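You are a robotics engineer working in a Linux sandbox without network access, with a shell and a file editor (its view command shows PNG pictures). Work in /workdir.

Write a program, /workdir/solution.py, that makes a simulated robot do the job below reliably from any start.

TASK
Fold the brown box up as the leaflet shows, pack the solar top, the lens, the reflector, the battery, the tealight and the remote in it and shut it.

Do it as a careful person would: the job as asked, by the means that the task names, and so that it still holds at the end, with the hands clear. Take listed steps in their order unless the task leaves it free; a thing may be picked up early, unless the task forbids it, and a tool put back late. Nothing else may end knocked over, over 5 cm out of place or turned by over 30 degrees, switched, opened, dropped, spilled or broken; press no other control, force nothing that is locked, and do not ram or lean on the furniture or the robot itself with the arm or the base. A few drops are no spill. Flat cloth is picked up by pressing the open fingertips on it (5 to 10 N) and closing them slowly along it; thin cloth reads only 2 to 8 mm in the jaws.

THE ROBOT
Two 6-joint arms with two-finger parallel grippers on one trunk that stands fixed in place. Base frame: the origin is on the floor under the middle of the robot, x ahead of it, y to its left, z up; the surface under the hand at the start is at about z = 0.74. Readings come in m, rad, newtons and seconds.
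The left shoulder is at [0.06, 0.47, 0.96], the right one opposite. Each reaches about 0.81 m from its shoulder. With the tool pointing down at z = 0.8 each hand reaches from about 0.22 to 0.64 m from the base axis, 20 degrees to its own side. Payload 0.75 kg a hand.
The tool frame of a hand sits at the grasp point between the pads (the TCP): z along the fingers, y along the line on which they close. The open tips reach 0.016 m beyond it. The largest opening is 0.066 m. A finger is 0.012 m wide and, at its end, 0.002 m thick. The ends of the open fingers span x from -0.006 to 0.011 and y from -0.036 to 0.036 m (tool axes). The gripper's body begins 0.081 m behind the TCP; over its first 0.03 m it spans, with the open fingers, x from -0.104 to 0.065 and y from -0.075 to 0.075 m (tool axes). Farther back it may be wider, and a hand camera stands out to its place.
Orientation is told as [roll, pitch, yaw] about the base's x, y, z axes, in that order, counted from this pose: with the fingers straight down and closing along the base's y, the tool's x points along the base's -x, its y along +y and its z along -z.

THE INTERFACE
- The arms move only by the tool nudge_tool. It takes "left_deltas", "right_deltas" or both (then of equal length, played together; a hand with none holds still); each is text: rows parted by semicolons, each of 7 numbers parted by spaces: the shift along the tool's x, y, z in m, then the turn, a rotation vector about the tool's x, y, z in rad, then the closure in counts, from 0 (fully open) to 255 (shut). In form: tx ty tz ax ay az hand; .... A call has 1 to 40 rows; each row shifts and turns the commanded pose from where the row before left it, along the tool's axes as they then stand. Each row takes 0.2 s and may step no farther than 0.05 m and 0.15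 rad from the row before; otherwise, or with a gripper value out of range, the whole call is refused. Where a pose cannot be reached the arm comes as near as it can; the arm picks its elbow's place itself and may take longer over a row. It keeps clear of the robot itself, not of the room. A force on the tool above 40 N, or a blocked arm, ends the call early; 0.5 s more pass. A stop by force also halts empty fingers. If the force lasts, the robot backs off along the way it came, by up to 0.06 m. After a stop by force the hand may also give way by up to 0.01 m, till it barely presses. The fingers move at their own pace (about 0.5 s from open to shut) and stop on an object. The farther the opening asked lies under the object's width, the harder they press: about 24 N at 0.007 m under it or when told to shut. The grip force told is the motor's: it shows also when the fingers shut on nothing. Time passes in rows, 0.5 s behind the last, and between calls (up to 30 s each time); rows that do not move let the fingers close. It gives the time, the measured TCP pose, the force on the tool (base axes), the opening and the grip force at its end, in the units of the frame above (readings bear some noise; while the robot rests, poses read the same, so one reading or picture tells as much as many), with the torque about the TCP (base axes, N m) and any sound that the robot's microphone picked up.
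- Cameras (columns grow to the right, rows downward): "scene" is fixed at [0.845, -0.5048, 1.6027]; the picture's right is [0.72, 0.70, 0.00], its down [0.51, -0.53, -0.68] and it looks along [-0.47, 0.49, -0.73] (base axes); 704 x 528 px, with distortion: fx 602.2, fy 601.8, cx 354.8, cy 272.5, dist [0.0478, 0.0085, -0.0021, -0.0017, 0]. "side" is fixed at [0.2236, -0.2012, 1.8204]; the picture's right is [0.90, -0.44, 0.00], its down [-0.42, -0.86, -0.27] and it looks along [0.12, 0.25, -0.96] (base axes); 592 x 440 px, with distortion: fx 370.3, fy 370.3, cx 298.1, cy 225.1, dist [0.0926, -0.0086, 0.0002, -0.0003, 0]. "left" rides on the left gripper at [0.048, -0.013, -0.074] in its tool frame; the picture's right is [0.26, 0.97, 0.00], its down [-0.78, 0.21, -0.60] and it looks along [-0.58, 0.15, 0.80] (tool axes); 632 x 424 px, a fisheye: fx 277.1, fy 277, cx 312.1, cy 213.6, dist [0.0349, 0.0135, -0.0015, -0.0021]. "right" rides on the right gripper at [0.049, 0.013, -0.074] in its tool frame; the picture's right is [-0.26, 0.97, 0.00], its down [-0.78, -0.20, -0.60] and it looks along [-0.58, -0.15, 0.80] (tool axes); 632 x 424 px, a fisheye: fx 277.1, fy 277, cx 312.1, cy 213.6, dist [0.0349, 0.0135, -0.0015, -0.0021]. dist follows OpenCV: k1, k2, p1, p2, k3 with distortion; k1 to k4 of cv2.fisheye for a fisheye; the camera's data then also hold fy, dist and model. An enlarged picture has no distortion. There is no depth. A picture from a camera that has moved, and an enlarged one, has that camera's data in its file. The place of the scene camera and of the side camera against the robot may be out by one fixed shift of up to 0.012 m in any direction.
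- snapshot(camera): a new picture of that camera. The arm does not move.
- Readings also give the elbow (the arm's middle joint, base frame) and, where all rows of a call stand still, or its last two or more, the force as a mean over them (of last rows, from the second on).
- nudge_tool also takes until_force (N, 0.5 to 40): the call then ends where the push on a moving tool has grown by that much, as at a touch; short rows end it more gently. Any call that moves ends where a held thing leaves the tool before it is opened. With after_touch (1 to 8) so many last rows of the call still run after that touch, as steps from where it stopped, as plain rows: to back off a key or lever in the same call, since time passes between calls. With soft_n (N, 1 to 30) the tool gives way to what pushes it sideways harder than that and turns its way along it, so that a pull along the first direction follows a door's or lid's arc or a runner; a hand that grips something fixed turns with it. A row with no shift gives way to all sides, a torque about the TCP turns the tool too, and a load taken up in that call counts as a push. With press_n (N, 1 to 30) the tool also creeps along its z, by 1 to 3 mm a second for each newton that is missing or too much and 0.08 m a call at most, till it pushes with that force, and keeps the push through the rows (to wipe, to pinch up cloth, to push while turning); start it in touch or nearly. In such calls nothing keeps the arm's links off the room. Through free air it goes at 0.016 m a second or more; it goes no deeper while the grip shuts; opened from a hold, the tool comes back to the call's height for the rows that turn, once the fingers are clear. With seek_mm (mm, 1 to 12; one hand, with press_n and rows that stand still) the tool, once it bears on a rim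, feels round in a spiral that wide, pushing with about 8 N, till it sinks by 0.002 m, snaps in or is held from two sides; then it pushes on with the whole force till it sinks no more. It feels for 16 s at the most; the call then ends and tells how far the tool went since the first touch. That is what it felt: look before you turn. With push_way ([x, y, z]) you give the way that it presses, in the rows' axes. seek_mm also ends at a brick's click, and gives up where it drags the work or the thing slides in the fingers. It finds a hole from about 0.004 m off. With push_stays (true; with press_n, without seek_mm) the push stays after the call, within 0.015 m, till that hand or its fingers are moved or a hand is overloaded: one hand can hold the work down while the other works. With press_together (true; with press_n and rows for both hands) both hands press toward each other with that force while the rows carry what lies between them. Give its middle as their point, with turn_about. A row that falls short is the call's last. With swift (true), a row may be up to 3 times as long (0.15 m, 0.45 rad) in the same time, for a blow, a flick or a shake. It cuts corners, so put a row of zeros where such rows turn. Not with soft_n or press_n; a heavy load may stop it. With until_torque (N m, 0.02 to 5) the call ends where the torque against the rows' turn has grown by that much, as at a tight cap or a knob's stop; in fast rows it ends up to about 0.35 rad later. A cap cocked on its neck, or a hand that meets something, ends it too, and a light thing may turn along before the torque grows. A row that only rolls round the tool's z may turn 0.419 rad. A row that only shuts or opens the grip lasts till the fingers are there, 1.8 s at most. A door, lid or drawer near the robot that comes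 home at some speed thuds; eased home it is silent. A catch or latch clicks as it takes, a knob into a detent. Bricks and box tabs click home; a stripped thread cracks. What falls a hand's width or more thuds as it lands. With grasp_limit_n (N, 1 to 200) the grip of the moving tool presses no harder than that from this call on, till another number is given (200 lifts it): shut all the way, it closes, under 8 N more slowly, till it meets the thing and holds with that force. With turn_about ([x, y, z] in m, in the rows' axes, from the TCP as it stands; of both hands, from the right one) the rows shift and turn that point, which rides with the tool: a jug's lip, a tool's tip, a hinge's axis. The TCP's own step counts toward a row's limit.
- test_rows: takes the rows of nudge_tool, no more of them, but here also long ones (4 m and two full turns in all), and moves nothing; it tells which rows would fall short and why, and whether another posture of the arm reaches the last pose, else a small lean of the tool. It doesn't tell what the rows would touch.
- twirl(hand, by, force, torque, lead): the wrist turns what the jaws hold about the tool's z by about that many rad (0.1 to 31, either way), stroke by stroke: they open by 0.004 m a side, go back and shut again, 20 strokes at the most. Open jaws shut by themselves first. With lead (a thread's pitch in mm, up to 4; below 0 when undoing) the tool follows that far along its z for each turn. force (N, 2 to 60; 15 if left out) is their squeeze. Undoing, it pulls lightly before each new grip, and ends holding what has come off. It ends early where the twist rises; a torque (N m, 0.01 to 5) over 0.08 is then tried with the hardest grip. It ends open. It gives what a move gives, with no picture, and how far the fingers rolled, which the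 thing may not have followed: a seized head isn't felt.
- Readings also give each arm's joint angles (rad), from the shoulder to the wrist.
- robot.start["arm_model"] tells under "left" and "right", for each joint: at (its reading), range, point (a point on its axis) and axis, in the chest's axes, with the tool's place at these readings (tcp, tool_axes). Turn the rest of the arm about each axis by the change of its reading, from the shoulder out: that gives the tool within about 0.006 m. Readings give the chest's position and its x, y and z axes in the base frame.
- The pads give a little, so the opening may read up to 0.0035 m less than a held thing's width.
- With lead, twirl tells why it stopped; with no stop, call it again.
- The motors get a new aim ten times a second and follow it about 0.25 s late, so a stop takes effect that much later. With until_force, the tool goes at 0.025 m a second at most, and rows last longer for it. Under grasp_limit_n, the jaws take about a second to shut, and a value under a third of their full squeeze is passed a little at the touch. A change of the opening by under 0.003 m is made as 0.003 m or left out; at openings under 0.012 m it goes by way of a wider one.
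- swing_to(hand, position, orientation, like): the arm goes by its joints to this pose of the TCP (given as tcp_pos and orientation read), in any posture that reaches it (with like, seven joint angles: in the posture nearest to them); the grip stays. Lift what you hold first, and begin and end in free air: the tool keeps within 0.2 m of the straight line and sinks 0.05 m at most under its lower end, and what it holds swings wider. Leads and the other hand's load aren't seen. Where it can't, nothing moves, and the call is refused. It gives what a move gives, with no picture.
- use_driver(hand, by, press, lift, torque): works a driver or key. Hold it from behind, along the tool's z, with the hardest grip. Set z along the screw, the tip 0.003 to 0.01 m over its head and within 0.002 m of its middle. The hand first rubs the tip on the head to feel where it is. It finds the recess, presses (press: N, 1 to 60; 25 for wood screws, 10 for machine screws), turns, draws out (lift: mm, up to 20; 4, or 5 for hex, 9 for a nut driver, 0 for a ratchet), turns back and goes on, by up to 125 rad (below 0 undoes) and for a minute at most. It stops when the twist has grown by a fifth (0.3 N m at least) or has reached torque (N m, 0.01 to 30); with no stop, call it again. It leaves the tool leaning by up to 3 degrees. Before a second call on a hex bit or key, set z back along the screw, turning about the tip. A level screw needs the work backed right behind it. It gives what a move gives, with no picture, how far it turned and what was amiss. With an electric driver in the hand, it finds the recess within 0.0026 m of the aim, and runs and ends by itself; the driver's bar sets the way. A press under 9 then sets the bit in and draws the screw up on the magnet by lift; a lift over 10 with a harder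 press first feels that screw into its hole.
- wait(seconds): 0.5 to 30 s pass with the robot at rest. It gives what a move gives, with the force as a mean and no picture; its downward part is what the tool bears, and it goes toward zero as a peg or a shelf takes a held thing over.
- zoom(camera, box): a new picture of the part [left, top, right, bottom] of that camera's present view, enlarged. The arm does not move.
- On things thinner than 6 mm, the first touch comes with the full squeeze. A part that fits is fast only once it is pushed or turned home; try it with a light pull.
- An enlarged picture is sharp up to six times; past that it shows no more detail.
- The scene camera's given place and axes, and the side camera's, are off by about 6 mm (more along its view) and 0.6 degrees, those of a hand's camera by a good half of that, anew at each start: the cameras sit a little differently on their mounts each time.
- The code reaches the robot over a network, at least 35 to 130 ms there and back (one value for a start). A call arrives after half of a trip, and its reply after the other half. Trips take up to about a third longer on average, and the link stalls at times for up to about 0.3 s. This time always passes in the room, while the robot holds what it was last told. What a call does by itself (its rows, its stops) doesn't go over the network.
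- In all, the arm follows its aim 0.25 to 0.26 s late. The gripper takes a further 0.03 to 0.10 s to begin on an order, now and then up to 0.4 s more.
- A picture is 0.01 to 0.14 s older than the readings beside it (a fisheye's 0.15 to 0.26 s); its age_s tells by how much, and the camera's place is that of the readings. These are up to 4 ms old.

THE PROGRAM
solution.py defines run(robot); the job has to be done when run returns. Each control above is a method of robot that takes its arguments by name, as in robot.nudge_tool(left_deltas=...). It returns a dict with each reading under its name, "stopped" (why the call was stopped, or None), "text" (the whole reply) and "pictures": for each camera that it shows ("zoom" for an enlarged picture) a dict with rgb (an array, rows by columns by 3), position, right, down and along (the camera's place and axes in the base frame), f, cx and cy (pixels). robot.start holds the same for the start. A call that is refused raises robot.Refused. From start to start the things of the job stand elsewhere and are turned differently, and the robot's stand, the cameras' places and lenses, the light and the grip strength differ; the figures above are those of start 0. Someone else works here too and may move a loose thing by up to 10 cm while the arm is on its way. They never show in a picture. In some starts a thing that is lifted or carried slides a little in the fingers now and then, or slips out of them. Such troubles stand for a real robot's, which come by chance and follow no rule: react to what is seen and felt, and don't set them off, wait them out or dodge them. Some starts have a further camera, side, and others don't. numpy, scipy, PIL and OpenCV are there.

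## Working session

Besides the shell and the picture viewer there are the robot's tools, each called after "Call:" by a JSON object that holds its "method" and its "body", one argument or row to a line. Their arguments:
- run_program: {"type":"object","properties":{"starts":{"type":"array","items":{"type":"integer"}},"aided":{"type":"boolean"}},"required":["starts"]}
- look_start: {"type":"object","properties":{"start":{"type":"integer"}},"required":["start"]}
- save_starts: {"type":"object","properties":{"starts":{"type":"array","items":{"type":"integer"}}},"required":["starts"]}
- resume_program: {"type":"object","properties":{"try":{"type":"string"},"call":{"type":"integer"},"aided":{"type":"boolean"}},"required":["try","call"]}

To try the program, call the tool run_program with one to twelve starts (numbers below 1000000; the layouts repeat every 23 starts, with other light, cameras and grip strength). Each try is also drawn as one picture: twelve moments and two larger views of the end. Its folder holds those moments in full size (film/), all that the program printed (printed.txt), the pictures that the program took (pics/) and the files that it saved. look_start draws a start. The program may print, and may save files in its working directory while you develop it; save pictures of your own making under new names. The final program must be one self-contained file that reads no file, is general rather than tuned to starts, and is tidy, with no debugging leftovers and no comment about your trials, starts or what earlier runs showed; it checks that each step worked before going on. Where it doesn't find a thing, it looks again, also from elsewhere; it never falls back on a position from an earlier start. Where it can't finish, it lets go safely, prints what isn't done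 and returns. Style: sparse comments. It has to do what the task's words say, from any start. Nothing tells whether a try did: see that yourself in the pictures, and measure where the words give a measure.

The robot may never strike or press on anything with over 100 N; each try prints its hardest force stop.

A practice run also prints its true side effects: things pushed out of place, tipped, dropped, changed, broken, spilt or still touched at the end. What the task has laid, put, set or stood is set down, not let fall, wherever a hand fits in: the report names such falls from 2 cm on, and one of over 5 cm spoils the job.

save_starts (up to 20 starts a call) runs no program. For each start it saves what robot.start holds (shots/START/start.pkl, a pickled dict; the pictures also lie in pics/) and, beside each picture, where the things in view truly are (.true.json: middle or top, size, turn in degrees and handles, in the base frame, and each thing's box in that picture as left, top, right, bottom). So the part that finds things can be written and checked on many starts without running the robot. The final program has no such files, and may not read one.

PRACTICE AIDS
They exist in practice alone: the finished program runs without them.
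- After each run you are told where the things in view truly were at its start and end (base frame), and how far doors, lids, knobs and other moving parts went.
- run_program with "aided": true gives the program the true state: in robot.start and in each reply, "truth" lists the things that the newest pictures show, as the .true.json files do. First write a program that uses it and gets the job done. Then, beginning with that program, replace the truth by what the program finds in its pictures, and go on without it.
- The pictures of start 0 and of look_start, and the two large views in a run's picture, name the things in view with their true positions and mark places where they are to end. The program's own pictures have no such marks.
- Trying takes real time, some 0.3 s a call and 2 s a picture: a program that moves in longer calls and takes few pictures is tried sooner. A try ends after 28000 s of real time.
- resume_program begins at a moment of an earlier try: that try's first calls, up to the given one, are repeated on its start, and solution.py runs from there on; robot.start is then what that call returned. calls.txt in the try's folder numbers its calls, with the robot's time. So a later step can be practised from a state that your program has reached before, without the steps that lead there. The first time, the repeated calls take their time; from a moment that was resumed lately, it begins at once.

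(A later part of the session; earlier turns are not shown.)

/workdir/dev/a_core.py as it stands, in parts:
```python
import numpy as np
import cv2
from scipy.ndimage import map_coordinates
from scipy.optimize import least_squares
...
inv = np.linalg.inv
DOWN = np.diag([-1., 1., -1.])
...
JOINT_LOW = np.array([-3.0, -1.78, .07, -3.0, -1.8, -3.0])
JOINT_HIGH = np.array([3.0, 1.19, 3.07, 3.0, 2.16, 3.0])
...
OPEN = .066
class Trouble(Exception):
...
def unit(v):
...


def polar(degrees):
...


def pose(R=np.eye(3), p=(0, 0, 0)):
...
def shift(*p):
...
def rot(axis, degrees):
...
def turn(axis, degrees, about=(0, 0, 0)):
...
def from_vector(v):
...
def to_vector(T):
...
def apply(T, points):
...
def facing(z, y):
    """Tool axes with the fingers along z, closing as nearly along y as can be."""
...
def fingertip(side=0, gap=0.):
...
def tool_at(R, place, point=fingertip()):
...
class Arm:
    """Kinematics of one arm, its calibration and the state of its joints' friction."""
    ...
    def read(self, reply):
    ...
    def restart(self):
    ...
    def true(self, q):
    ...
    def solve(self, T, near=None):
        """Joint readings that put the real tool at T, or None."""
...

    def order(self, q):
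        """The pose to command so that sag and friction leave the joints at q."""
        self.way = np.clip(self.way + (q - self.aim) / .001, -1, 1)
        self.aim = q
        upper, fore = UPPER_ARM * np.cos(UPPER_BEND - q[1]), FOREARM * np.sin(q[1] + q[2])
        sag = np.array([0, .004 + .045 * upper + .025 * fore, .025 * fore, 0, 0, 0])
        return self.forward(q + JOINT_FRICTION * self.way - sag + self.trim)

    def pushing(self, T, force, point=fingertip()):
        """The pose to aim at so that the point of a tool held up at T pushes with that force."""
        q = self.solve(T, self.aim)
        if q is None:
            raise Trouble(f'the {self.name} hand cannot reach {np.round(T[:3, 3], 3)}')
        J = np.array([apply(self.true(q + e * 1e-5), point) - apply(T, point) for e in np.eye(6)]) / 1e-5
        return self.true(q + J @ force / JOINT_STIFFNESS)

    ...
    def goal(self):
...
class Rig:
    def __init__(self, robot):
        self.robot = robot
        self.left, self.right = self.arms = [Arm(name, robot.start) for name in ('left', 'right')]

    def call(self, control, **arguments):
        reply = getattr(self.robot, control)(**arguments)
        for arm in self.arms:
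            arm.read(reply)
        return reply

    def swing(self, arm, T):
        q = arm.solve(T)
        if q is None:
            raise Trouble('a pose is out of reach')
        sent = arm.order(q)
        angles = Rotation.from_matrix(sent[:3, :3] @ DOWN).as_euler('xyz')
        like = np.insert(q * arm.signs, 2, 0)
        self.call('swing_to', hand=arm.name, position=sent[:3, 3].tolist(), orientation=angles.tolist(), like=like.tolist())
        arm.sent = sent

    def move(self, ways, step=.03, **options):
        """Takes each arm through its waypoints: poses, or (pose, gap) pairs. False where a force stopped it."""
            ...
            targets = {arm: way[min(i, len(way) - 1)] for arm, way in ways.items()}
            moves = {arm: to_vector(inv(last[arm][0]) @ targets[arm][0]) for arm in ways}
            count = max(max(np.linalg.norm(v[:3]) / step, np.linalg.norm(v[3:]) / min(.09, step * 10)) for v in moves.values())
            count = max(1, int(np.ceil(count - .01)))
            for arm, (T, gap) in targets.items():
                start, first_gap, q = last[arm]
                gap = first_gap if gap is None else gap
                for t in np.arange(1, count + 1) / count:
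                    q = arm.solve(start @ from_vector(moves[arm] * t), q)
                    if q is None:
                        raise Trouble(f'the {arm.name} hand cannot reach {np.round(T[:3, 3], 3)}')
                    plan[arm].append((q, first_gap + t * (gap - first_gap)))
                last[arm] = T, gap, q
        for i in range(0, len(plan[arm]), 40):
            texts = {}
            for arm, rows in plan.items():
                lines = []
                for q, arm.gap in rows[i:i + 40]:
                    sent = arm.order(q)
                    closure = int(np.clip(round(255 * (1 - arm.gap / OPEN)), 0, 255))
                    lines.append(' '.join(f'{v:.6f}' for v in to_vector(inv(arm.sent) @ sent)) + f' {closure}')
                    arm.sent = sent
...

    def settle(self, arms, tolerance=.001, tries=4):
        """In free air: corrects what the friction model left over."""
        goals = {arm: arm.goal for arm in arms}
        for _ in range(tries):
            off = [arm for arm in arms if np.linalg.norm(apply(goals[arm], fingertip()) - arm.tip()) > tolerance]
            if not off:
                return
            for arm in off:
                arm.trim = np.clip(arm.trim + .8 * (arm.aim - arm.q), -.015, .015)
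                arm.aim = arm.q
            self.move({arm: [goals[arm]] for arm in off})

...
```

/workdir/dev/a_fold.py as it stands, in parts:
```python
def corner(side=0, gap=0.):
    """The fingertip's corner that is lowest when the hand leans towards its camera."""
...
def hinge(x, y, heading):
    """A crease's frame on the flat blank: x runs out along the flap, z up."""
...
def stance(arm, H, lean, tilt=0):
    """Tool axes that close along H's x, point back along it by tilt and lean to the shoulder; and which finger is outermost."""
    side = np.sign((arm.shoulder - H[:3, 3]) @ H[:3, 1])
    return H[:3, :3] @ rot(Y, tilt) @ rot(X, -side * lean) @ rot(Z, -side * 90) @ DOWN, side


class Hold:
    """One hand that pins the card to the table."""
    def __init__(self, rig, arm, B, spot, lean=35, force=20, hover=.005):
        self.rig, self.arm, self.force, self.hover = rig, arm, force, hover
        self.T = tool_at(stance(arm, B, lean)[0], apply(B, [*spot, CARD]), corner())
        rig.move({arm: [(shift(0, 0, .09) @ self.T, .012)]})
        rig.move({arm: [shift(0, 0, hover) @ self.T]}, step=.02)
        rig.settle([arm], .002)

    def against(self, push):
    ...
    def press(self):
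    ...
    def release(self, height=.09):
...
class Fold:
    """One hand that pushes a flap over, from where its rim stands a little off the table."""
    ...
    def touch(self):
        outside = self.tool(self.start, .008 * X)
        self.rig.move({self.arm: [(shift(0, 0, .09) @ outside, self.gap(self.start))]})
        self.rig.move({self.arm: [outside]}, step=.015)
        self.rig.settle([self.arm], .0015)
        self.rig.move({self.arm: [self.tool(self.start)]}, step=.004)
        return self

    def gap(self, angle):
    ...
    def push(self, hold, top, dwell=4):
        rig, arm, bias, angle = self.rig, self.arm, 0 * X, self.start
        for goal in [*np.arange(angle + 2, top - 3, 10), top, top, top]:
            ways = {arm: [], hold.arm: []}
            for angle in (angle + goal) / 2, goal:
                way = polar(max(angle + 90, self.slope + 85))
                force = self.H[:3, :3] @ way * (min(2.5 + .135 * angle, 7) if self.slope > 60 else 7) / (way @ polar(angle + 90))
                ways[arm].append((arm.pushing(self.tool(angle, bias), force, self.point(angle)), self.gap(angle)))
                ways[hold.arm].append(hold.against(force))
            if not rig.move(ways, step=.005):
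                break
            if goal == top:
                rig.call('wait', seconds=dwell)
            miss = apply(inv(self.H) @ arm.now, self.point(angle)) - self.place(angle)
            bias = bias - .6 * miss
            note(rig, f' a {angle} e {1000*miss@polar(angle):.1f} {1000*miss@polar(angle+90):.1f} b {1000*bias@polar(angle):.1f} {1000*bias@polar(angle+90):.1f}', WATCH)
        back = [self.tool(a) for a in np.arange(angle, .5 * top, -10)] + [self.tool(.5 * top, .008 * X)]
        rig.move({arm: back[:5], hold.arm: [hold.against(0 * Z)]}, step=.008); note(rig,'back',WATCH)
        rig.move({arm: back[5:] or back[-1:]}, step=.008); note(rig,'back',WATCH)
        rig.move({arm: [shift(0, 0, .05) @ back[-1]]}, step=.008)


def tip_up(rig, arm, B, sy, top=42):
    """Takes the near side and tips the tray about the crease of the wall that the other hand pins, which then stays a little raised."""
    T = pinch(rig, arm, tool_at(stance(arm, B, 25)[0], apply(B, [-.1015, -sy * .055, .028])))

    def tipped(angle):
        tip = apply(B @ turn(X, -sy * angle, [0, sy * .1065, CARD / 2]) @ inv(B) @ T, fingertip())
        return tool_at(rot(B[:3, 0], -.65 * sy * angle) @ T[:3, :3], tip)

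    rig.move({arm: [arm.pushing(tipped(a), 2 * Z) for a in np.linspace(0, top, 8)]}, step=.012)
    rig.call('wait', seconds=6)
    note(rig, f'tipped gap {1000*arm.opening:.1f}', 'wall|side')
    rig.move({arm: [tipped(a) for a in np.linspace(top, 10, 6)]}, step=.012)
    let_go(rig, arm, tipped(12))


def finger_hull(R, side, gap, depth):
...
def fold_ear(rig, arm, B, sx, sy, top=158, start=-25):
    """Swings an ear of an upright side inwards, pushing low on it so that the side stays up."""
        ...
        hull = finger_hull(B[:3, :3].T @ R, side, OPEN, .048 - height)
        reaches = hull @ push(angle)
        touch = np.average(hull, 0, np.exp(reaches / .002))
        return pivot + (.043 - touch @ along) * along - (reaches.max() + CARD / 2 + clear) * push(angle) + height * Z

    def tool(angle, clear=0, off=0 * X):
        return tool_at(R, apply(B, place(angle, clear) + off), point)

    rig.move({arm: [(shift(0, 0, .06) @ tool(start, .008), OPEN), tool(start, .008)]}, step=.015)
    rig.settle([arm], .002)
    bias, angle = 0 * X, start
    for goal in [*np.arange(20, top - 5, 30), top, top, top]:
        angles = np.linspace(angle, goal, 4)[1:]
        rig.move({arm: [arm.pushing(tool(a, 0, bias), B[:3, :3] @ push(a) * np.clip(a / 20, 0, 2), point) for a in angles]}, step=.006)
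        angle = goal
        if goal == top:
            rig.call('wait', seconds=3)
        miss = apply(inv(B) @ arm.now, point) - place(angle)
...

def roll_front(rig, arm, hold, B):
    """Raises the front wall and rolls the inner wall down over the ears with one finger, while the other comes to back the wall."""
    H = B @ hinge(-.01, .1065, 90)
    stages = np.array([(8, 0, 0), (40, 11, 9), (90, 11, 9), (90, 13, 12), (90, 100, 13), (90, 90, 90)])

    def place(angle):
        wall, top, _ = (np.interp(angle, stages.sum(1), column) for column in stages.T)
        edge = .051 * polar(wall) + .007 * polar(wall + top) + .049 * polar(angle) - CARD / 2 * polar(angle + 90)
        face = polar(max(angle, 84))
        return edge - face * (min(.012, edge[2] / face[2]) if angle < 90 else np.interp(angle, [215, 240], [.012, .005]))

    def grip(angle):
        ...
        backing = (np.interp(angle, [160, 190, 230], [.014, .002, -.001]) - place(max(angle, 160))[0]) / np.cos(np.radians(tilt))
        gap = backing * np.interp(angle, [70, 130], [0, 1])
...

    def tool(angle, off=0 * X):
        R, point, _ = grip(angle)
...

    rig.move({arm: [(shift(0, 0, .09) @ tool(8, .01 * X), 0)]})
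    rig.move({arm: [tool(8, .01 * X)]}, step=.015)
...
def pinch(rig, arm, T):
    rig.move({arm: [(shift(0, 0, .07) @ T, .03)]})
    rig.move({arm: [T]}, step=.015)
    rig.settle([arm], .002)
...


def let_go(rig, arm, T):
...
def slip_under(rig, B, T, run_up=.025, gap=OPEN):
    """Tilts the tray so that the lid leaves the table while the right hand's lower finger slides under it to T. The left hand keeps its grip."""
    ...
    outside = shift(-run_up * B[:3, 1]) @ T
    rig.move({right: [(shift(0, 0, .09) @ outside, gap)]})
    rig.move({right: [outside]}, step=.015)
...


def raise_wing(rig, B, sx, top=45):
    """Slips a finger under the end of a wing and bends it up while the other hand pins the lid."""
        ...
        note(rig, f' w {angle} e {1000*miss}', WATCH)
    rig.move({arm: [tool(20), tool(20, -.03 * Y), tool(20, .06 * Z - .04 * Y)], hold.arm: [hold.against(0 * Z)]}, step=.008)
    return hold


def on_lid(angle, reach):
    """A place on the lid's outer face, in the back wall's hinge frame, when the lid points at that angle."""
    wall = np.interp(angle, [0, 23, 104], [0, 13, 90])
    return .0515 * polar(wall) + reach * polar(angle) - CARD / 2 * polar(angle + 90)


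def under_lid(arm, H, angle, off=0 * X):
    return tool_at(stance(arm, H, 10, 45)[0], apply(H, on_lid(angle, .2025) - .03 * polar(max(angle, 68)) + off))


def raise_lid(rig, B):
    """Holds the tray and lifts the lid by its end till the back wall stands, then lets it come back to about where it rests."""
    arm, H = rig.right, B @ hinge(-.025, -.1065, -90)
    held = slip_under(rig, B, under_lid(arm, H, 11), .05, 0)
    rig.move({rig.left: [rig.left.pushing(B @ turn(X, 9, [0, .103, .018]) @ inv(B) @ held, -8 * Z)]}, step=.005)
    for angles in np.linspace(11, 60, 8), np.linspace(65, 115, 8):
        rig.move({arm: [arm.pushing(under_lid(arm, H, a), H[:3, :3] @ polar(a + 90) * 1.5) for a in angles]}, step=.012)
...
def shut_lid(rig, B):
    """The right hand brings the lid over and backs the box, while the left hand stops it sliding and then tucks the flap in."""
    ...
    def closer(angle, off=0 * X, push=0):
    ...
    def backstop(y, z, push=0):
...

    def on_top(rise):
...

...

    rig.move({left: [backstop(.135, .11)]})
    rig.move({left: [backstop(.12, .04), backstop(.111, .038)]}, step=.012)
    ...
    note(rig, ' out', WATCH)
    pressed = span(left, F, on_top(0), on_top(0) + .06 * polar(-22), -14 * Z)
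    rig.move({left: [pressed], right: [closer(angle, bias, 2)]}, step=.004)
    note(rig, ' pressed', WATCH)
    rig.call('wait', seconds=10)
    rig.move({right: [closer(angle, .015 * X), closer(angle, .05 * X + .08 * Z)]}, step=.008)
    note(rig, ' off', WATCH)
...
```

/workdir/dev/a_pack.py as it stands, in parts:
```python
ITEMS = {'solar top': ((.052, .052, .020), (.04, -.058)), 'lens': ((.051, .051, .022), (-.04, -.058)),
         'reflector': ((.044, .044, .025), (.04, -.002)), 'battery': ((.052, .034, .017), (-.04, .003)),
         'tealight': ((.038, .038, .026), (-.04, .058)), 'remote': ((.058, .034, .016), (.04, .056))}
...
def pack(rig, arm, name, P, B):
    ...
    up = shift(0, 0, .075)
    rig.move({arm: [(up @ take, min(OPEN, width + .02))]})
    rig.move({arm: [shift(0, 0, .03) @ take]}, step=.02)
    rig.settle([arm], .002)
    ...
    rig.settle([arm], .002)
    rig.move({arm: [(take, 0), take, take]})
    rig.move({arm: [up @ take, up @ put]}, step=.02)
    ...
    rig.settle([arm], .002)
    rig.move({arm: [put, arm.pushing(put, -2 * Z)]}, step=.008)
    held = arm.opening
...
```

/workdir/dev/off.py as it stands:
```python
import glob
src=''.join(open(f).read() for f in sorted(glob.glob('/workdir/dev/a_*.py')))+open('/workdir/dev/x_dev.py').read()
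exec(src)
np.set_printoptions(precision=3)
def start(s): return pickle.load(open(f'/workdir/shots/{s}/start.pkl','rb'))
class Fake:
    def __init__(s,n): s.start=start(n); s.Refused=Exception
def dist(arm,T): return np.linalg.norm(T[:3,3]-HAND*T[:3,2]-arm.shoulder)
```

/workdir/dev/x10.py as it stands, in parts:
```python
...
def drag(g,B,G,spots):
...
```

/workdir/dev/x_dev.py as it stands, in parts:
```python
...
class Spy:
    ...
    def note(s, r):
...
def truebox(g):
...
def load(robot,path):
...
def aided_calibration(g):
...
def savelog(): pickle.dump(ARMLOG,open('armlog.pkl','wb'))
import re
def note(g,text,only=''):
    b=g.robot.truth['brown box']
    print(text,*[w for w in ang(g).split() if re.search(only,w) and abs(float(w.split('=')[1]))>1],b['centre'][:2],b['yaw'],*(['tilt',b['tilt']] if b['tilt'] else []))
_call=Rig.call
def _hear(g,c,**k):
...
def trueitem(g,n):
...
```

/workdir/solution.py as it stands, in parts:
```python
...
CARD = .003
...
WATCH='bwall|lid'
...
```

View /tmp/m.png

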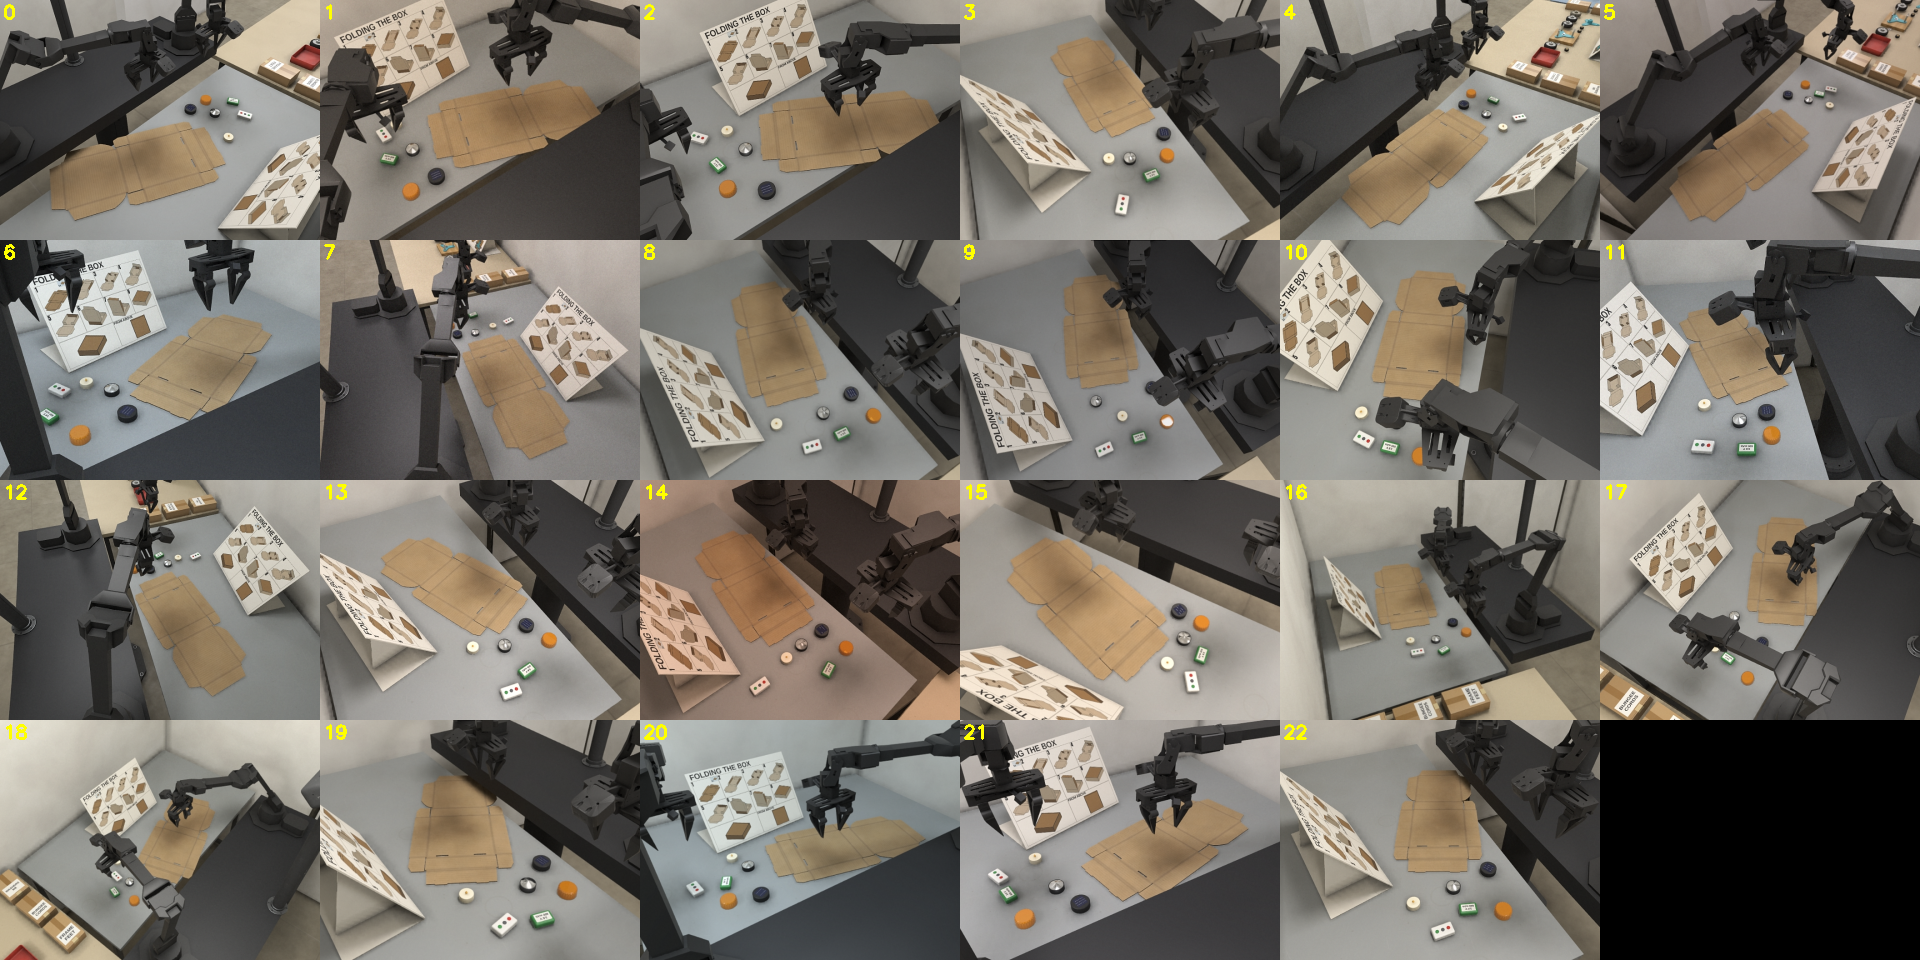

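```bash
cd /workdir/dev
python3 - <<'E'
s=open('a_core.py').read()
i=s.index("        for i in range(0, len(plan[arm]), 40):"); j=s.index("    def settle(")
s=s[:i]+'''        return self.play(plan, **options)

    def play(self, plan, **options):
        """Runs rows of (joints, gap) for each arm."""
        done, length = 0, max(map(len, plan.values()))
        while done < length:
            texts = {}
            for arm, rows in plan.items():
                lines = []
                for q, arm.gap in rows[done:done + 40]:
                    sent = arm.order(q)
                    closure = int(np.clip(round(255 * (1 - arm.gap / OPEN)), 0, 255))
                    step = to_vector(inv(arm.sent) @ sent)
                    step /= max(1, np.linalg.norm(step[:3]) / .049, np.linalg.norm(step[3:]) / .148)
                    lines.append(' '.join(f'{v:.6f}' for v in step) + f' {closure}')
                    arm.sent = arm.sent @ from_vector(step)
                texts[arm.name + '_deltas'] = ';'.join(lines)
            stopped = self.call('nudge_tool', **texts, **options)['stopped']
            if not stopped:
                done += 40
                continue
            print('stopped:', stopped)  # note(
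            for arm in plan:
                arm.restart()
            row = re.search(r'row (\\d+)', stopped)
            if not (row and 'left the tool' in stopped):
                return False
            done += int(row[1])
        return True

    def travel(self, goals):
        """Takes arms through free air by their joints, each to a pose or a (pose, gap) pair."""
        goals = {arm: goal if isinstance(goal, tuple) else (goal, arm.gap) for arm, goal in goals.items()}
        ends = {arm: arm.reach(T) for arm, (T, _) in goals.items()}
        count = max(np.abs(q - arm.aim) @ [.5, .5, .4, .25, .3, .25] for arm, q in ends.items())
        shares = np.linspace(0, 1, int(count / .04) + 3)[1:]
        plan = {arm: [(arm.aim + t * (q - arm.aim), goals[arm][1]) for t in shares] for arm, q in ends.items()}
        if not self.play(plan):
            raise Trouble('a hand met something on its way')
        for arm, (T, _) in goals.items():
            if np.abs(arm.q - arm.aim).max() > .04:
                print('resync', arm.name, arm.q - arm.aim)  # note(
                self.swing(arm, T)

'''+s[j:]
s=s.replace("import numpy as np\nimport cv2\n","import re\n\nimport cv2\nimport numpy as np\n")
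s=s.replace('''    def order(self, q):''','''    def reach(self, T, near=None):
        q = self.solve(T, near)
        if q is None:
            raise Trouble(f'the {self.name} hand cannot reach {np.round(T[:3, 3], 3)}')
        return q

    def order(self, q):''')
s=s.replace('''        q = self.solve(T, self.aim)
        if q is None:
            raise Trouble(f'the {self.name} hand cannot reach {np.round(T[:3, 3], 3)}')
        J =''','''        q = self.reach(T)
        J =''')
s=s.replace('''        q = arm.solve(T)
        if q is None:
            raise Trouble('a pose is out of reach')
        sent = arm.order(q)''','''        q = arm.reach(T)
        sent = arm.order(q)''')
s=s.replace('''                    q = arm.solve(start @ from_vector(moves[arm] * t), q)
                    if q is None:
                        raise Trouble(f'the {arm.name} hand cannot reach {np.round(T[:3, 3], 3)}')
''','''                    q = arm.reach(start @ from_vector(moves[arm] * t), q)
''')
s=s.replace('''        reply = getattr(self.robot, control)(**arguments)
''','''        reply = getattr(self.robot, control)(**arguments)
        self.clicks += ' '.join(re.findall(r'heard:.*', reply['text'])).count('click')
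''')
s=s.replace('''        self.robot = robot
''','''        self.robot, self.clicks = robot, 0
''')
open('a_core.py','w').write(s)

s=open('a_fold.py').read()
s=s.replace("rig.move({arm: [(shift(0, 0, .09) @ self.T, .012)]})","rig.travel({arm: (shift(0, 0, .09) @ self.T, .012)})")
s=s.replace("self.rig.move({self.arm: [(shift(0, 0, .09) @ outside, self.gap(self.start))]})","self.rig.travel({self.arm: (shift(0, 0, .09) @ outside, self.gap(self.start))})")
s=s.replace("    rig.move({arm: [(shift(0, 0, .06) @ tool(start, .008), OPEN), tool(start, .008)]}, step=.015)\n","    rig.travel({arm: (shift(0, 0, .07) @ tool(start, .008), OPEN)})\n    rig.move({arm: [tool(start, .008)]}, step=.015)\n")
s=s.replace("rig.move({arm: [(shift(0, 0, .09) @ tool(8, .01 * X), 0)]})","rig.travel({arm: (shift(0, 0, .09) @ tool(8, .01 * X), 0)})")
s=s.replace("rig.move({arm: [(shift(0, 0, .07) @ T, .03)]})\n    rig.move({arm: [T]}","rig.travel({arm: (shift(0, 0, .07) @ T, .03)})\n    rig.move({arm: [T]}")
s=s.replace("rig.move({right: [(shift(0, 0, .09) @ outside, gap)]})","rig.travel({right: (shift(0, 0, .09) @ outside, gap)})")
s=s.replace("rig.move({left: [backstop(.135, .11)]})","rig.travel({left: backstop(.135, .11)})")
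s=s.replace('''def tip_up(rig, arm, B, sy, top=42):
    """Takes the near side and tips the tray about the crease of the wall that the other hand pins, which then stays a little raised."""
    T = pinch(rig, arm, tool_at(stance(arm, B, 25)[0], apply(B, [-.1015, -sy * .055, .028])))

    def tipped(angle):
        tip = apply(B @ turn(X, -sy * angle, [0, sy * .1065, CARD / 2]) @ inv(B) @ T, fingertip())
        return tool_at(rot(B[:3, 0], -.65 * sy * angle) @ T[:3, :3], tip)
''','''def drag(rig, B, G):
    """Presses both hands on the flat blank and slides it towards G."""
    spots = {rig.left: (0, .13), rig.right: (.02, -.2)}

    def tool(arm, share, z=CARD):
        place = apply(B @ from_vector(share * to_vector(inv(B) @ G)), [*spots[arm], z])
        return tool_at(stance(arm, shift(B[:3, 3]), 25)[0], place, corner())

    force = {arm: 4 * unit((tool(arm, 1) - tool(arm, 0))[:3, 3]) - 12 * Z for arm in spots}
    rig.travel({arm: (tool(arm, 0, .07), .02) for arm in spots})
    rig.move({arm: [tool(arm, 0, .008)] for arm in spots}, step=.015)
    rig.settle(rig.arms, .002)
    rig.move({arm: [arm.pushing(tool(arm, 0), -12 * Z, corner())] for arm in spots}, step=.005)
    rig.move({arm: [arm.pushing(tool(arm, t), force[arm], corner()) for t in (.1, .5, 1, 1)] for arm in spots}, step=.008)
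    rig.move({arm: [shift(0, 0, .004) @ arm.now, shift(0, 0, .07) @ arm.now] for arm in spots}, step=.01)


def crease_side(rig, B, sx, flat, top=40):
    """Pins one side and lifts the blank by its other edge, which leaves the pinned side a little raised."""
    holder, arm = rig.arms[::-sx]
    H, reach = B @ hinge(sx * .1015, -.015, 90 + 90 * sx), .253
    hold = Hold(rig, holder, B, (sx * .122, -.015), 32).press()
    R, side = stance(arm, H, 32, 12 if flat else 8)
    point, squeeze = corner(side, OPEN), 11 if flat else 6

    def push(*steps, step=.003):
        forces = [H[:3, :3] @ force for _, force in steps]
        rig.move({arm: [arm.pushing(tool_at(R, apply(H, place), point), force, point) for (place, _), force in zip(steps, forces)],
                  holder: [hold.against(force) for force in forces]}, step=step)
        return apply(inv(H) @ arm.now, point)

    def lifted(angle, share=1):
        return first + reach * (polar(angle) - X), share * ((.5 + .04 * angle) * polar(angle + 90) - squeeze * polar(angle))

    rig.travel({arm: (tool_at(R, apply(H, [reach + .008, 0, .07]), point), OPEN)})
    rig.move({arm: [tool_at(R, apply(H, [reach + .007, 0, .005]), point)]}, step=.01)
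    rig.settle([arm], .002)
    floor = push(([reach + .005, 0, -CARD / 2], -(5 if flat else 1) * Z))[2]
    first = push(([reach - .002, 0, floor], [-4, 0, -5] if flat else [-2, 0, 0]))
    first = push((first, [-squeeze, 0, -3 * flat]))
    note(rig, f' in {1000*first}', 'side')
    for angle in range(10, top + 1, 10):
        miss = push(lifted(angle - 8), lifted(angle - 5), lifted(angle), step=.006) - lifted(angle)[0]
        note(rig, f' a {angle} e {1000*miss@polar(angle):.1f} {1000*miss@polar(angle+90):.1f}', 'side')
        if miss @ polar(angle) < -.012:
            break
    rig.call('wait', seconds=5)
    low = max(.5 * (angle - 15), 3)
    push(*[lifted(a, .6) for a in np.linspace(angle, low, 5)], (lifted(low)[0] + .015 * X, 0 * X), step=.01)
    rig.move({arm: [shift(0, 0, .04) @ arm.goal]})
    hold.release()


def fold_side(rig, B, sx, start, top):
    holder, arm = rig.arms[::sx]
    hold = Hold(rig, holder, B, (-sx * .065, -.01), 33).press()
    Fold(rig, arm, B @ hinge(sx * .1015, -.005, 90 - 90 * sx), .05, start).touch().push(hold, top)
    hold.release()


def fold_ears(rig, B, sy, ears, top):
    holder, arm = rig.arms[::-sy]
    hold = Hold(rig, holder, B, (0, -sy * .08), 30, 15).press()
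    for sx, angle in ears.items():
        fold_ear(rig, arm, B, sx, sy, top, max(angle, 0) - 25)
    hold.release()


def crease_front(rig, B, top=42):
    """Pins the front wall and tips the tray about its crease, which leaves the wall a little raised."""
    arm, hold = rig.right, Hold(rig, rig.left, B, (0, .14)).press()
    T = pinch(rig, arm, tool_at(stance(arm, B, 25)[0], apply(B, [-.1015, -.055, .028])))

    def tipped(angle):
        tip = apply(B @ turn(X, -angle, [0, .1065, CARD / 2]) @ inv(B) @ T, fingertip())
        return tool_at(rot(B[:3, 0], -.65 * angle) @ T[:3, :3], tip)
''')
s=s.replace("    let_go(rig, arm, tipped(12))\n","    let_go(rig, arm, tipped(12))\n    hold.release()\n")
s=s.replace('''def roll_front(rig, arm, hold, B):''','''def roll_front(rig, B):''')
s=s.replace('''    H = B @ hinge(-.01, .1065, 90)
''','''    arm, H = rig.left, B @ hinge(-.01, .1065, 90)
    hold = Hold(rig, rig.right, B, (.055, -.005), 38).press()
''')
s=s.replace('''    return H


def pinch''','''    lock_front(rig, H, hold)
    hold.release()


def lock_front(rig, H, hold):
    """Squeezes the foot of the inner wall past its dead centre and lets the tabs find their slots."""
    arm = rig.left
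    R, outer = stance(arm, H, 25, -5)

    def go(x, z, gap, closure, down):
        point = corner(-outer, gap)
        T = arm.pushing(tool_at(R, apply(H, [x, 0, z]), point), -down * Z, point)
        rig.move({arm: [(T, closure), T], hold.arm: [hold.against(0 * Z)]}, step=.004)
        note(rig, f' lock {1000*apply(inv(H)@arm.now,corner(-outer,arm.opening))[[0,2]]} gap {1000*arm.opening:.1f}', 'fwall|top|inner')

    go(-.031, .0015, .033, .033, 8)
    go(-.0135, .005, .016, 0, 0)
    rig.call('wait', seconds=3)
    for closure, down in (0, 8), (0, 16), (.005, 8), (.008, 8), (.011, 8), (.014, 8):
        go(-.0095, .005, .009, closure, down)
    let_go(rig, arm, arm.now)


def seat_front(rig, B):
    arm = rig.left
    T = tool_at(stance(arm, B @ hinge(0, .1, 180), -5, 28)[0], apply(B, [0, .0995, .053]))
    rig.travel({arm: (shift(0, 0, .05) @ T, 0)})
    rig.move({arm: [shift(0, 0, .006) @ T]}, step=.015)
    rig.settle([arm], .0015)
    rig.move({arm: [arm.pushing(T, -15 * Z)] * 2}, step=.004)
    rig.move({arm: [shift(0, 0, .005) @ T, shift(0, 0, .06) @ T]}, step=.01)


def pinch''')
s=s.replace('''    rig.move({arm: [tool(20), tool(20, -.03 * Y), tool(20, .06 * Z - .04 * Y)], hold.arm: [hold.against(0 * Z)]}, step=.008)
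    return hold
''','''    rig.move({arm: [tool(20), tool(20, -.03 * Y), tool(20, .06 * Z - .04 * Y)], hold.arm: [hold.against(0 * Z)]}, step=.008)
    hold.release()


def fold_wing(rig, B, sx, start, top):
    hold = Hold(rig, rig.left, B, (sx * .03, -.265), 45).press()
    Fold(rig, rig.right, B @ hinge(sx * .098, -.315, 90 - 90 * sx), .041, start).touch().push(hold, top)
    hold.release()


def fold_flap(rig, B, start, top):
    fold = Fold(rig, rig.right, B @ hinge(0, -.3605, -90), .0425, max(start, 12), 10, 40)
    if start > 25:
        fold.touch()
    else:
        let_go(rig, rig.left, slip_under(rig, B, fold.tool(fold.start)))
    hold = Hold(rig, rig.left, B, (0, -.28), 45, 20, .015)
    fold.push(hold, top, .5)
    hold.release()
''')
s=s.replace("on_top(0), on_top(0) + .06 * polar(-22), -14 * Z)","on_top(0) + lead, on_top(0) + lead + .06 * polar(-22), -3 * Z)")
s=s.replace("    rig.call('wait', seconds=10)\n    rig.move({right: [closer(angle, .015","    rig.call('wait', seconds=5)\n    rig.move({right: [closer(angle, .015")
s=s.replace(", WATCH)",", 'wall|lid|inner')").replace(",WATCH)",", 'side|lid')")
s=s.replace("; note(rig,'back', 'side|lid')","")
s=s.replace("""        rig.move({arm: back[:5], hold.arm: [hold.against(0 * Z)]}, step=.008)
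        rig.move({arm: back[5:] or back[-1:]}, step=.008)
        rig.move({arm: [shift(0, 0, .05) @ back[-1]]}, step=.008)""","""        rig.move({arm: back + [shift(0, 0, .05) @ back[-1]], hold.arm: [hold.against(0 * Z)]}, step=.008)""")
s=s.replace("{1000*bias@polar(angle+90):.1f}', 'wall|lid|inner')","{1000*bias@polar(angle+90):.1f}', 'side|wing|flap')")
open('a_fold.py','w').write(s)

s=open('a_pack.py').read()
s=s.replace("rig.move({arm: [(up @ take, min(OPEN, width + .02))]})","rig.travel({arm: (take @ shift(0, 0, -.08), OPEN)})\n    glance(rig, arm, name)  # note(")
s=s.replace("rig.move({arm: [shift(0, 0, .03) @ take]}, step=.02)","rig.move({arm: [(take @ shift(0, 0, -.03), min(OPEN, width + .02))]}, step=.02)")
s=s.replace("    rig.move({arm: [(take, 0), take, take]})","    glance(rig, arm, name)  # note(\n    rig.move({arm: [(take, 0), take, take]})")
s=s.replace("    rig.move({arm: [put, arm","    glance(rig, arm, name)  # note(\n    rig.move({arm: [put, arm")
open('a_pack.py','w').write(s)
E
cat > b_job.py <<'E'


ENDS = {-1: 'near', 1: 'far'}


def viewpoint(arm, target, distance=.23, height=.2):
    """A pose from which the hand's camera looks over its fingertips at the target."""
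    towards = unit((target - arm.shoulder) * [1, 1, 0])
    return pose(facing(-Z, np.cross(Z, towards)), target - distance * towards + height * Z)


class Job:
    def __init__(self, robot):
        self.rig = Rig(robot)

    def place(self, x, y):
        return shift(x, y, self.B[2, 3])

    def survey(self):
        rig = self.rig
        rig.travel({arm: (viewpoint(arm, apply(self.B, [0, y, 0])), OPEN) for arm, y in zip(rig.arms, (.02, -.14))})
        views = [rig.look('left'), rig.look('right', 0)]
        aided_survey(self, views)

    def until(self, what, done, act, tries=3):
        for attempt in range(tries):
            if done():
                return
            tag(self, what, attempt)  # note(
            act()
            self.survey()
        if not done():
            raise Trouble(what)

    def at(self, G, distance, degrees):
        v = to_vector(inv(G) @ self.B)
        return np.linalg.norm(v[:2]) < distance and abs(np.degrees(v[5])) < degrees

    def fold_sides(self):
        rig, angles, G = self.rig, self.angles, self.place(.395, -.09)
        self.until('placing the blank', lambda: self.at(G, .008, 3), lambda: drag(rig, self.B, G), 6)
        for sx in ENDS:
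            self.until(f'creasing the {ENDS[sx]} side', lambda: angles[f'{ENDS[sx]} side'] > 6,
                       lambda: crease_side(rig, self.B, sx, angles[f'{ENDS[-sx]} side'] < 6))
        for sx in 1, -1:
            side = f'{ENDS[sx]} side'
            self.until(f'folding the {side} up', lambda: angles[side] > 80, lambda: fold_side(rig, self.B, sx, angles[side], 162))

    def fold_ears(self):
        for sy, end in (1, 'front'), (-1, 'back'):
            def left():
                ears = {sx: self.angles[f'{ENDS[sx]} {end} ear'] for sx in ENDS}
                return {sx: angle for sx, angle in ears.items() if angle < 70}
            self.until(f'folding the {end} ears in', lambda: not left(), lambda: fold_ears(self.rig, self.B, sy, left(), 158))

    def fold_front(self):
        rig, angles = self.rig, self.angles
        self.until('creasing the front wall', lambda: angles['front wall'] > 4, lambda: crease_front(rig, self.B))
        self.until('folding the front wall', lambda: angles['front wall'] > 80, lambda: roll_front(rig, self.B), 1)
        self.until('seating the tabs', lambda: rig.clicks >= 2 and angles['wall top'] > 82, lambda: seat_front(rig, self.B))

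    def carry(self, x, y):
        G = self.place(x, y)
        self.until('moving the box', lambda: self.at(G, .012, 4), lambda: carry(self.rig, self.B, G))

    def pack(self):
        self.carry(.39, .02)
        for name in ITEMS:
            tag(self, name, 0)  # note(
            self.rig.travel({self.rig.left: (viewpoint(self.rig.left, np.array([.46, .27, self.B[2, 3]]), .17), OPEN)})
            glance(self.rig, self.rig.left, 'items')  # note(
            pack(self.rig, self.rig.left, name, trueitem(self.rig, name), truebox(self.rig))
        self.survey()

    def fold_lid(self):
        rig, angles = self.rig, self.angles
        self.carry(.39, .17)
        for sx in 1, -1:
            wing = f'{ENDS[sx]} wing'
            self.until(f'creasing the {wing}', lambda: angles[wing] > 12, lambda: raise_wing(rig, self.B, sx))
            self.until(f'folding the {wing} in', lambda: angles[wing] > 92, lambda: fold_wing(rig, self.B, sx, angles[wing], 174))
        self.until('folding the flap in', lambda: angles['flap'] > 50, lambda: fold_flap(rig, self.B, angles['flap'], 106))

    def shut(self):
        def act():
            raise_lid(self.rig, self.B)
            shut_lid(self.rig, self.B)
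        self.until('shutting the lid', lambda: self.angles['lid'] > 84, act, 1)
E
python3 - <<'E'
s=open('/workdir/dev/x_dev.py').read()
s+='''
PARTS={'right':'near','left':'far','lid wing':'wing','lid flap':'flap'}
def partname(n):
    n=n[10:]
    for a,b in PARTS.items(): n=n.replace(a,b)
    return n
HINGES=[f'{e} {p}' for e in ('near','far') for p in ('side','front ear','back ear','wing')]+['front wall','wall top','inner wall','back wall','lid','flap']
LOG=[]; TAG=['']; LOUD=[]
def record(g,views,what):
    LOG.append(dict(tag=TAG[0],what=what,n=g.robot.n,truth=dict(g.robot.truth),fresh=set(g.robot.fresh),
        views=[dict(name=v.name,png=cv2.imencode('.png',v.rgb)[1],T=v.T,q=v.q,tool=v.arm.now,gap=v.arm.opening,focal=v.focal,centre=v.centre,dist=v.dist,model=v.model) for v in views]))
def glance(g,arm,what): record(g,[g.look(arm.name)],what)
def aided_survey(job,views):
    g=job.rig; record(g,views,'survey'); job.B=truebox(g); old=dict(job.angles)
    for n,t in g.robot.truth.items():
        if 'now' in t and n.startswith('brown box'): job.angles[partname(n)]=t['now']
    b=g.robot.truth['brown box']
    print('  ->',*[f'{n}={a:.0f}' for n,a in job.angles.items() if abs(a-old[n])>2],b['centre'][:2],round((b['yaw']+360)%360-180),file=OUT)
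import sys,io
OUT=io.StringIO()
def tag(job,what,attempt):
    TAG[0]=what; print('##',what,attempt,'call',job.rig.robot.n); print(what,attempt or '',end='',file=OUT); save(job,f'c{job.rig.robot.n}',job.rig)
def save(o,name,g=None):
    seen={}; g=g or o
    def un(o):
        if isinstance(o,Spy): return None
        if type(o).__name__ in globals() and isinstance(o,globals()[type(o).__name__]) and hasattr(o,'__dict__') and not isinstance(o,np.ndarray):
            if id(o) not in seen:
                x=seen[id(o)]={'__cls':type(o).__name__}; x.update({k:un(v) for k,v in o.__dict__.items()})
            return seen[id(o)]
        if isinstance(o,(list,tuple)): return type(o)(un(v) for v in o)
        if isinstance(o,dict): return {k:un(v) for k,v in o.items()}
        return o
    pickle.dump((un(o),g.robot.n),open(name+'.pkl','wb'))
def loadjob(robot,path):
    job=load(robot,path); job.rig.robot=job.robot; del job.robot; return job
_note=Spy.note
def _jump(s,r):
    for t in r.get('truth',[]) or []:
        o=s.truth.get(t['name'])
        if o and t['name'] in getattr(s,'fresh',()) and (t['name'] in ITEMS or t['name']=='brown box'):
            d=np.linalg.norm(np.subtract(o['centre'],t['centre'])[:2]); near=min(np.linalg.norm(np.subtract(r[h+'_tcp_pos'],t['centre'])) for h in ('left','right'))
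            if d>.015 and not re.search('moving|placing',TAG[0]) and (near>.05): print('JUMP',t['name'],s.n,o['centre'],t['centre'],round(near,3),file=OUT)
    _note(s,r)
Spy.note=_jump
def finish(short=True):
    pickle.dump(LOG,open('log.pkl','wb')); open('out.txt','w').write(OUT.getvalue())
import builtins
VERBOSE=io.StringIO()
def print(*a,file=None,**k):
    builtins.print(*a,file=VERBOSE,**k)
    if file is not None: builtins.print(*a,file=file,**k)
def guarded(f):
    import traceback
    try: f(); end='DONE'
    except Exception as e: print(traceback.format_exc()); end=f'FAILED {TAG[0]}: {e!r}'
    finish(); open('verbose.txt','w').write(VERBOSE.getvalue()); builtins.print(end)
'''
open('/workdir/dev/x_dev.py','w').write(s)
E
cat > x30.py <<'E'
def run(robot):
    def f():
        job=Job(Spy(robot)); g=job.rig; job.angles={n:0 for n in HINGES}
        look=Rig.look
        def logged(g,*a,**k):
            v=look(g,*a,**k); record(g,[v],'cal'); return v
        Rig.look=logged; aided_calibration(g); Rig.look=look
        job.B=truebox(g); job.survey()
        job.fold_sides(); job.fold_ears(); job.fold_front(); job.pack(); job.fold_lid(); job.shut()
    guarded(f)
E
cat > mk.sh <<'E'
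#!/bin/bash
cd /workdir/dev; cat a_*.py b_*.py x_dev.py "$@" > ../solution.py; python3 -c "import ast;ast.parse(open('../solution.py').read())"
E
sed -i "s#/workdir/dev/a_\*.py#/workdir/dev/[ab]_*.py#" off.py; ./mk.sh x30.py
```

```text
(no output)
```

```bash
cd /workdir/dev; cat > dry.py <<'E'
"""dry.py START [dx dy dyaw] : whole job with ideal arms; reports small margins"""
import sys,io,contextlib,json
exec(open("/workdir/dev/off.py").read())
from scipy.spatial import cKDTree
def boxpts(lo,hi,h=.012):
    ax=[np.linspace(a,b,max(2,int((b-a)/h)+1)) for a,b in zip(lo,hi)]
    P=np.stack(np.meshgrid(*ax),-1).reshape(-1,3)
    return P[np.any(np.isclose(P,lo)|np.isclose(P,hi),1)]
def hand(arm,gap):
    s=-1 if arm.name=='left' else 1
    body=[boxpts((-.02,-.076,-.1),(.02,.076,-.072)),boxpts((-.034,-.04,-.19),(.034,.04,-.095)),boxpts((.039,s*.013-.014,-.097),(.065,s*.013+.014,-.074)),boxpts((-.104,-.026,-.14),(-.03,.026,-.085))]
    f=[]
    for t in np.linspace(.12,1.3,10):
        u=min(t,1); z=.016-.065*t
        for sg in (1,-1):
            for x in np.linspace(.001-.028*u,.011+.018*u,4):
                for y in (gap/2+.008*u,gap/2+.002+.025*u): f.append((x,sg*y,z))
    return np.vstack(body),np.array(f)
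ROWS=[]; real={}; MODE=['']
op=Arm.pushing
def pushing(s,T,F,point=fingertip()):
    A=op(s,T,F,point); real[s.name,tuple(np.round(A[:3,3],5))]=T; return A
Arm.pushing=pushing
def check(g,travel):
    pts={}; row={}
    for a in g.arms:
        T=real.get((a.name,tuple(np.round(a.goal[:3,3],5))),a.goal); q=a.solve(T,a.aim); a.q=a.aim if q is None else q; a.opening=a.gap
        b,f=hand(a,a.gap); b=apply(T,b); f=apply(T,f); P=np.vstack([b,f]); pts[a]=P
        n=a.name[0]
        row[n+'.reach']=.603-dist(a,a.goal),.02; row[n+'.joint']=min((a.aim-JOINT_LOW).min(),(JOINT_HIGH-a.aim).min()),.12; row[n+'.q4']=a.aim[4],.2
        row[n+'.bodyz']=b[:,2].min()-.74,.015; low=P[P[:,2]<.85]
        if travel: row[n+'.travelz']=P[:,2].min()-.74,.068
        if len(low): row[n+'.xmin']=low[:,0].min(),.2
        P=P[P[:,1]<.16]
        if len(P): row[n+'.leaflet']=(.60+.6*(P[:,2]-.74)-P[:,0]).min(),.03
    row['travelhands' if travel else 'hands']=cKDTree(pts[g.left]).query(pts[g.right])[0].min(),.025
    ROWS.append(row)
def play(g,plan,**k):
    travel=sys._getframe(1).f_code.co_name=='travel'; n=max(map(len,plan.values()))
    for i in range(n):
        for a,rows in plan.items(): a.aim,a.gap=rows[i]
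        if travel or i==n-1: check(g,travel)
    g.robot.n+=1+n//40; return True
Rig.play=play
Rig.call=lambda g,c,**k: {'stopped':None}
Rig.look=lambda *a,**k: None
Rig.settle=lambda *a,**k: None
def swing(g,arm,T): arm.q=arm.aim=arm.reach(T)
Rig.swing=swing
def report():
    keys=sorted({k for r in ROWS for k in r}); bad=[]
    for k in keys:
        v=min(r[k] for r in ROWS if k in r)
        if v[0]<v[1]: bad.append(f'{k}={v[0]:.3f}')
    if bad: builtins.print(' ',TAG[0],*bad)
    ROWS.clear()
def tag(job,what,a): report(); TAG[0]=what
def note(*a): pass
def glance(*a): pass
S=int(sys.argv[1]); TR={}
for f in glob.glob(f'/workdir/shots/{S}/pics/*.true.json'):
    for t in json.load(open(f)): TR[t['name']]=t
OFF=pose(rot(Z,float(sys.argv[4])),[float(sys.argv[2]),float(sys.argv[3]),0]) if len(sys.argv)>2 else np.eye(4)
def truebox(g): return JOB.B
def trueitem(g,n): t=TR.get(n,{'centre':[.4,.3],'yaw':0}); return pose(rot(Z,t['yaw']),[*t['centre'][:2],.74])
def aided_survey(job,views):
    w=TAG[0]; A=job.angles
    m=re.match(r'(creasing|folding) the (.*?)( up| in)?$',w)
    if m:
        for n in A:
            if n==m[2] or (m[2].endswith('ears') and n.endswith(m[2][:-1])): A[n]=13 if m[1]=='creasing' else 95
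    if 'tabs' in w: job.rig.clicks=2; A['wall top']=90
    if 'shut' in w: A['lid']=90
oc,od=carry,drag
def carry(g,B,G): oc(g,B,G); JOB.B=G@OFF
def drag(g,B,G): od(g,B,G); JOB.B=G@OFF
Job.at=lambda s,G,d,a: np.allclose(s.B,G@OFF)
JOB=Job(Spy(Fake(S))); g=JOB.rig; JOB.angles={n:0 for n in HINGES}; g.robot.truth={n:{'centre':[0,0,0],'tilt':0} for n in ITEMS}
t=TR['brown box']; JOB.B=pose(rot(Z,t['yaw']+180),[*t['centre'][:2],.74])
for a,s in zip(g.arms,(1,-1)): g.swing(a,pose(DOWN,[.3,s*.4,1.0]))
try: JOB.survey(); JOB.fold_sides(); JOB.fold_ears(); JOB.fold_front(); JOB.pack(); JOB.fold_lid(); JOB.shut()
finally: report(); builtins.print(g.robot.n,'calls')
E
time python3 dry.py 7
```

```text
Traceback (most recent call last):
  File "/workdir/dev/dry.py", line 62, in <module>
    for t in json.load(open(f)): TR[t['name']]=t
                                    ~^^^^^^^^
TypeError: string indices must be integers, not 'str'

real	0m0.781s
user	0m0.713s
sys	0m0.096s
```

```bash
cd /workdir/dev; sed -i "s/for t in json.load(open(f)): TR/for t in json.load(open(f))['things']: TR/" dry.py; time python3 dry.py 7
```

```text
  creasing the near side l.travelz=0.008 l.xmin=0.197 r.leaflet=0.028
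  creasing the far side l.xmin=0.179 r.travelz=0.008
  folding the far side up l.travelz=0.008
  folding the near side up l.xmin=0.180 r.travelz=0.008
  folding the front ears in r.travelz=0.009
  folding the back ears in l.travelz=0.009
  creasing the front wall l.travelz=0.008
  folding the front wall hands=0.025 l.q4=0.199 r.travelz=0.008
  solar top l.q4=0.200
  creasing the far wing l.joint=0.067 r.travelz=0.004
  folding the far wing in hands=0.005 l.joint=0.067 l.travelz=0.007 travelhands=0.012
  creasing the near wing r.travelz=0.005 r.xmin=0.193
  folding the near wing in hands=0.005 l.travelz=0.007 r.xmin=0.188 travelhands=0.012
  folding the flap in l.joint=0.095 r.travelz=0.004
  shutting the lid r.travelz=0.017
455 calls
real	0m8.827s
user	0m8.917s
sys	0m0.076s
```

```bash
cd /workdir/dev; sed -i 's/        if travel: row\[n/        if travel and a in travel: row[n/; s/check(g,travel)$/check(g,travel and list(plan))/; s/def check(g,travel and list(plan))/def check(g,travel)/' dry.py; for s in 19 11; do python3 dry.py $s | head -4; done
```

```text
  creasing the near side l.xmin=0.197 r.leaflet=0.028
  creasing the far side l.xmin=0.179
  folding the near side up l.xmin=0.180
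  folding the front wall hands=0.025 l.q4=0.200
  creasing the near side l.xmin=0.197 r.leaflet=0.028
  creasing the far side l.xmin=0.179
  folding the near side up l.xmin=0.180
  folding the front wall hands=0.025 l.q4=0.199
```

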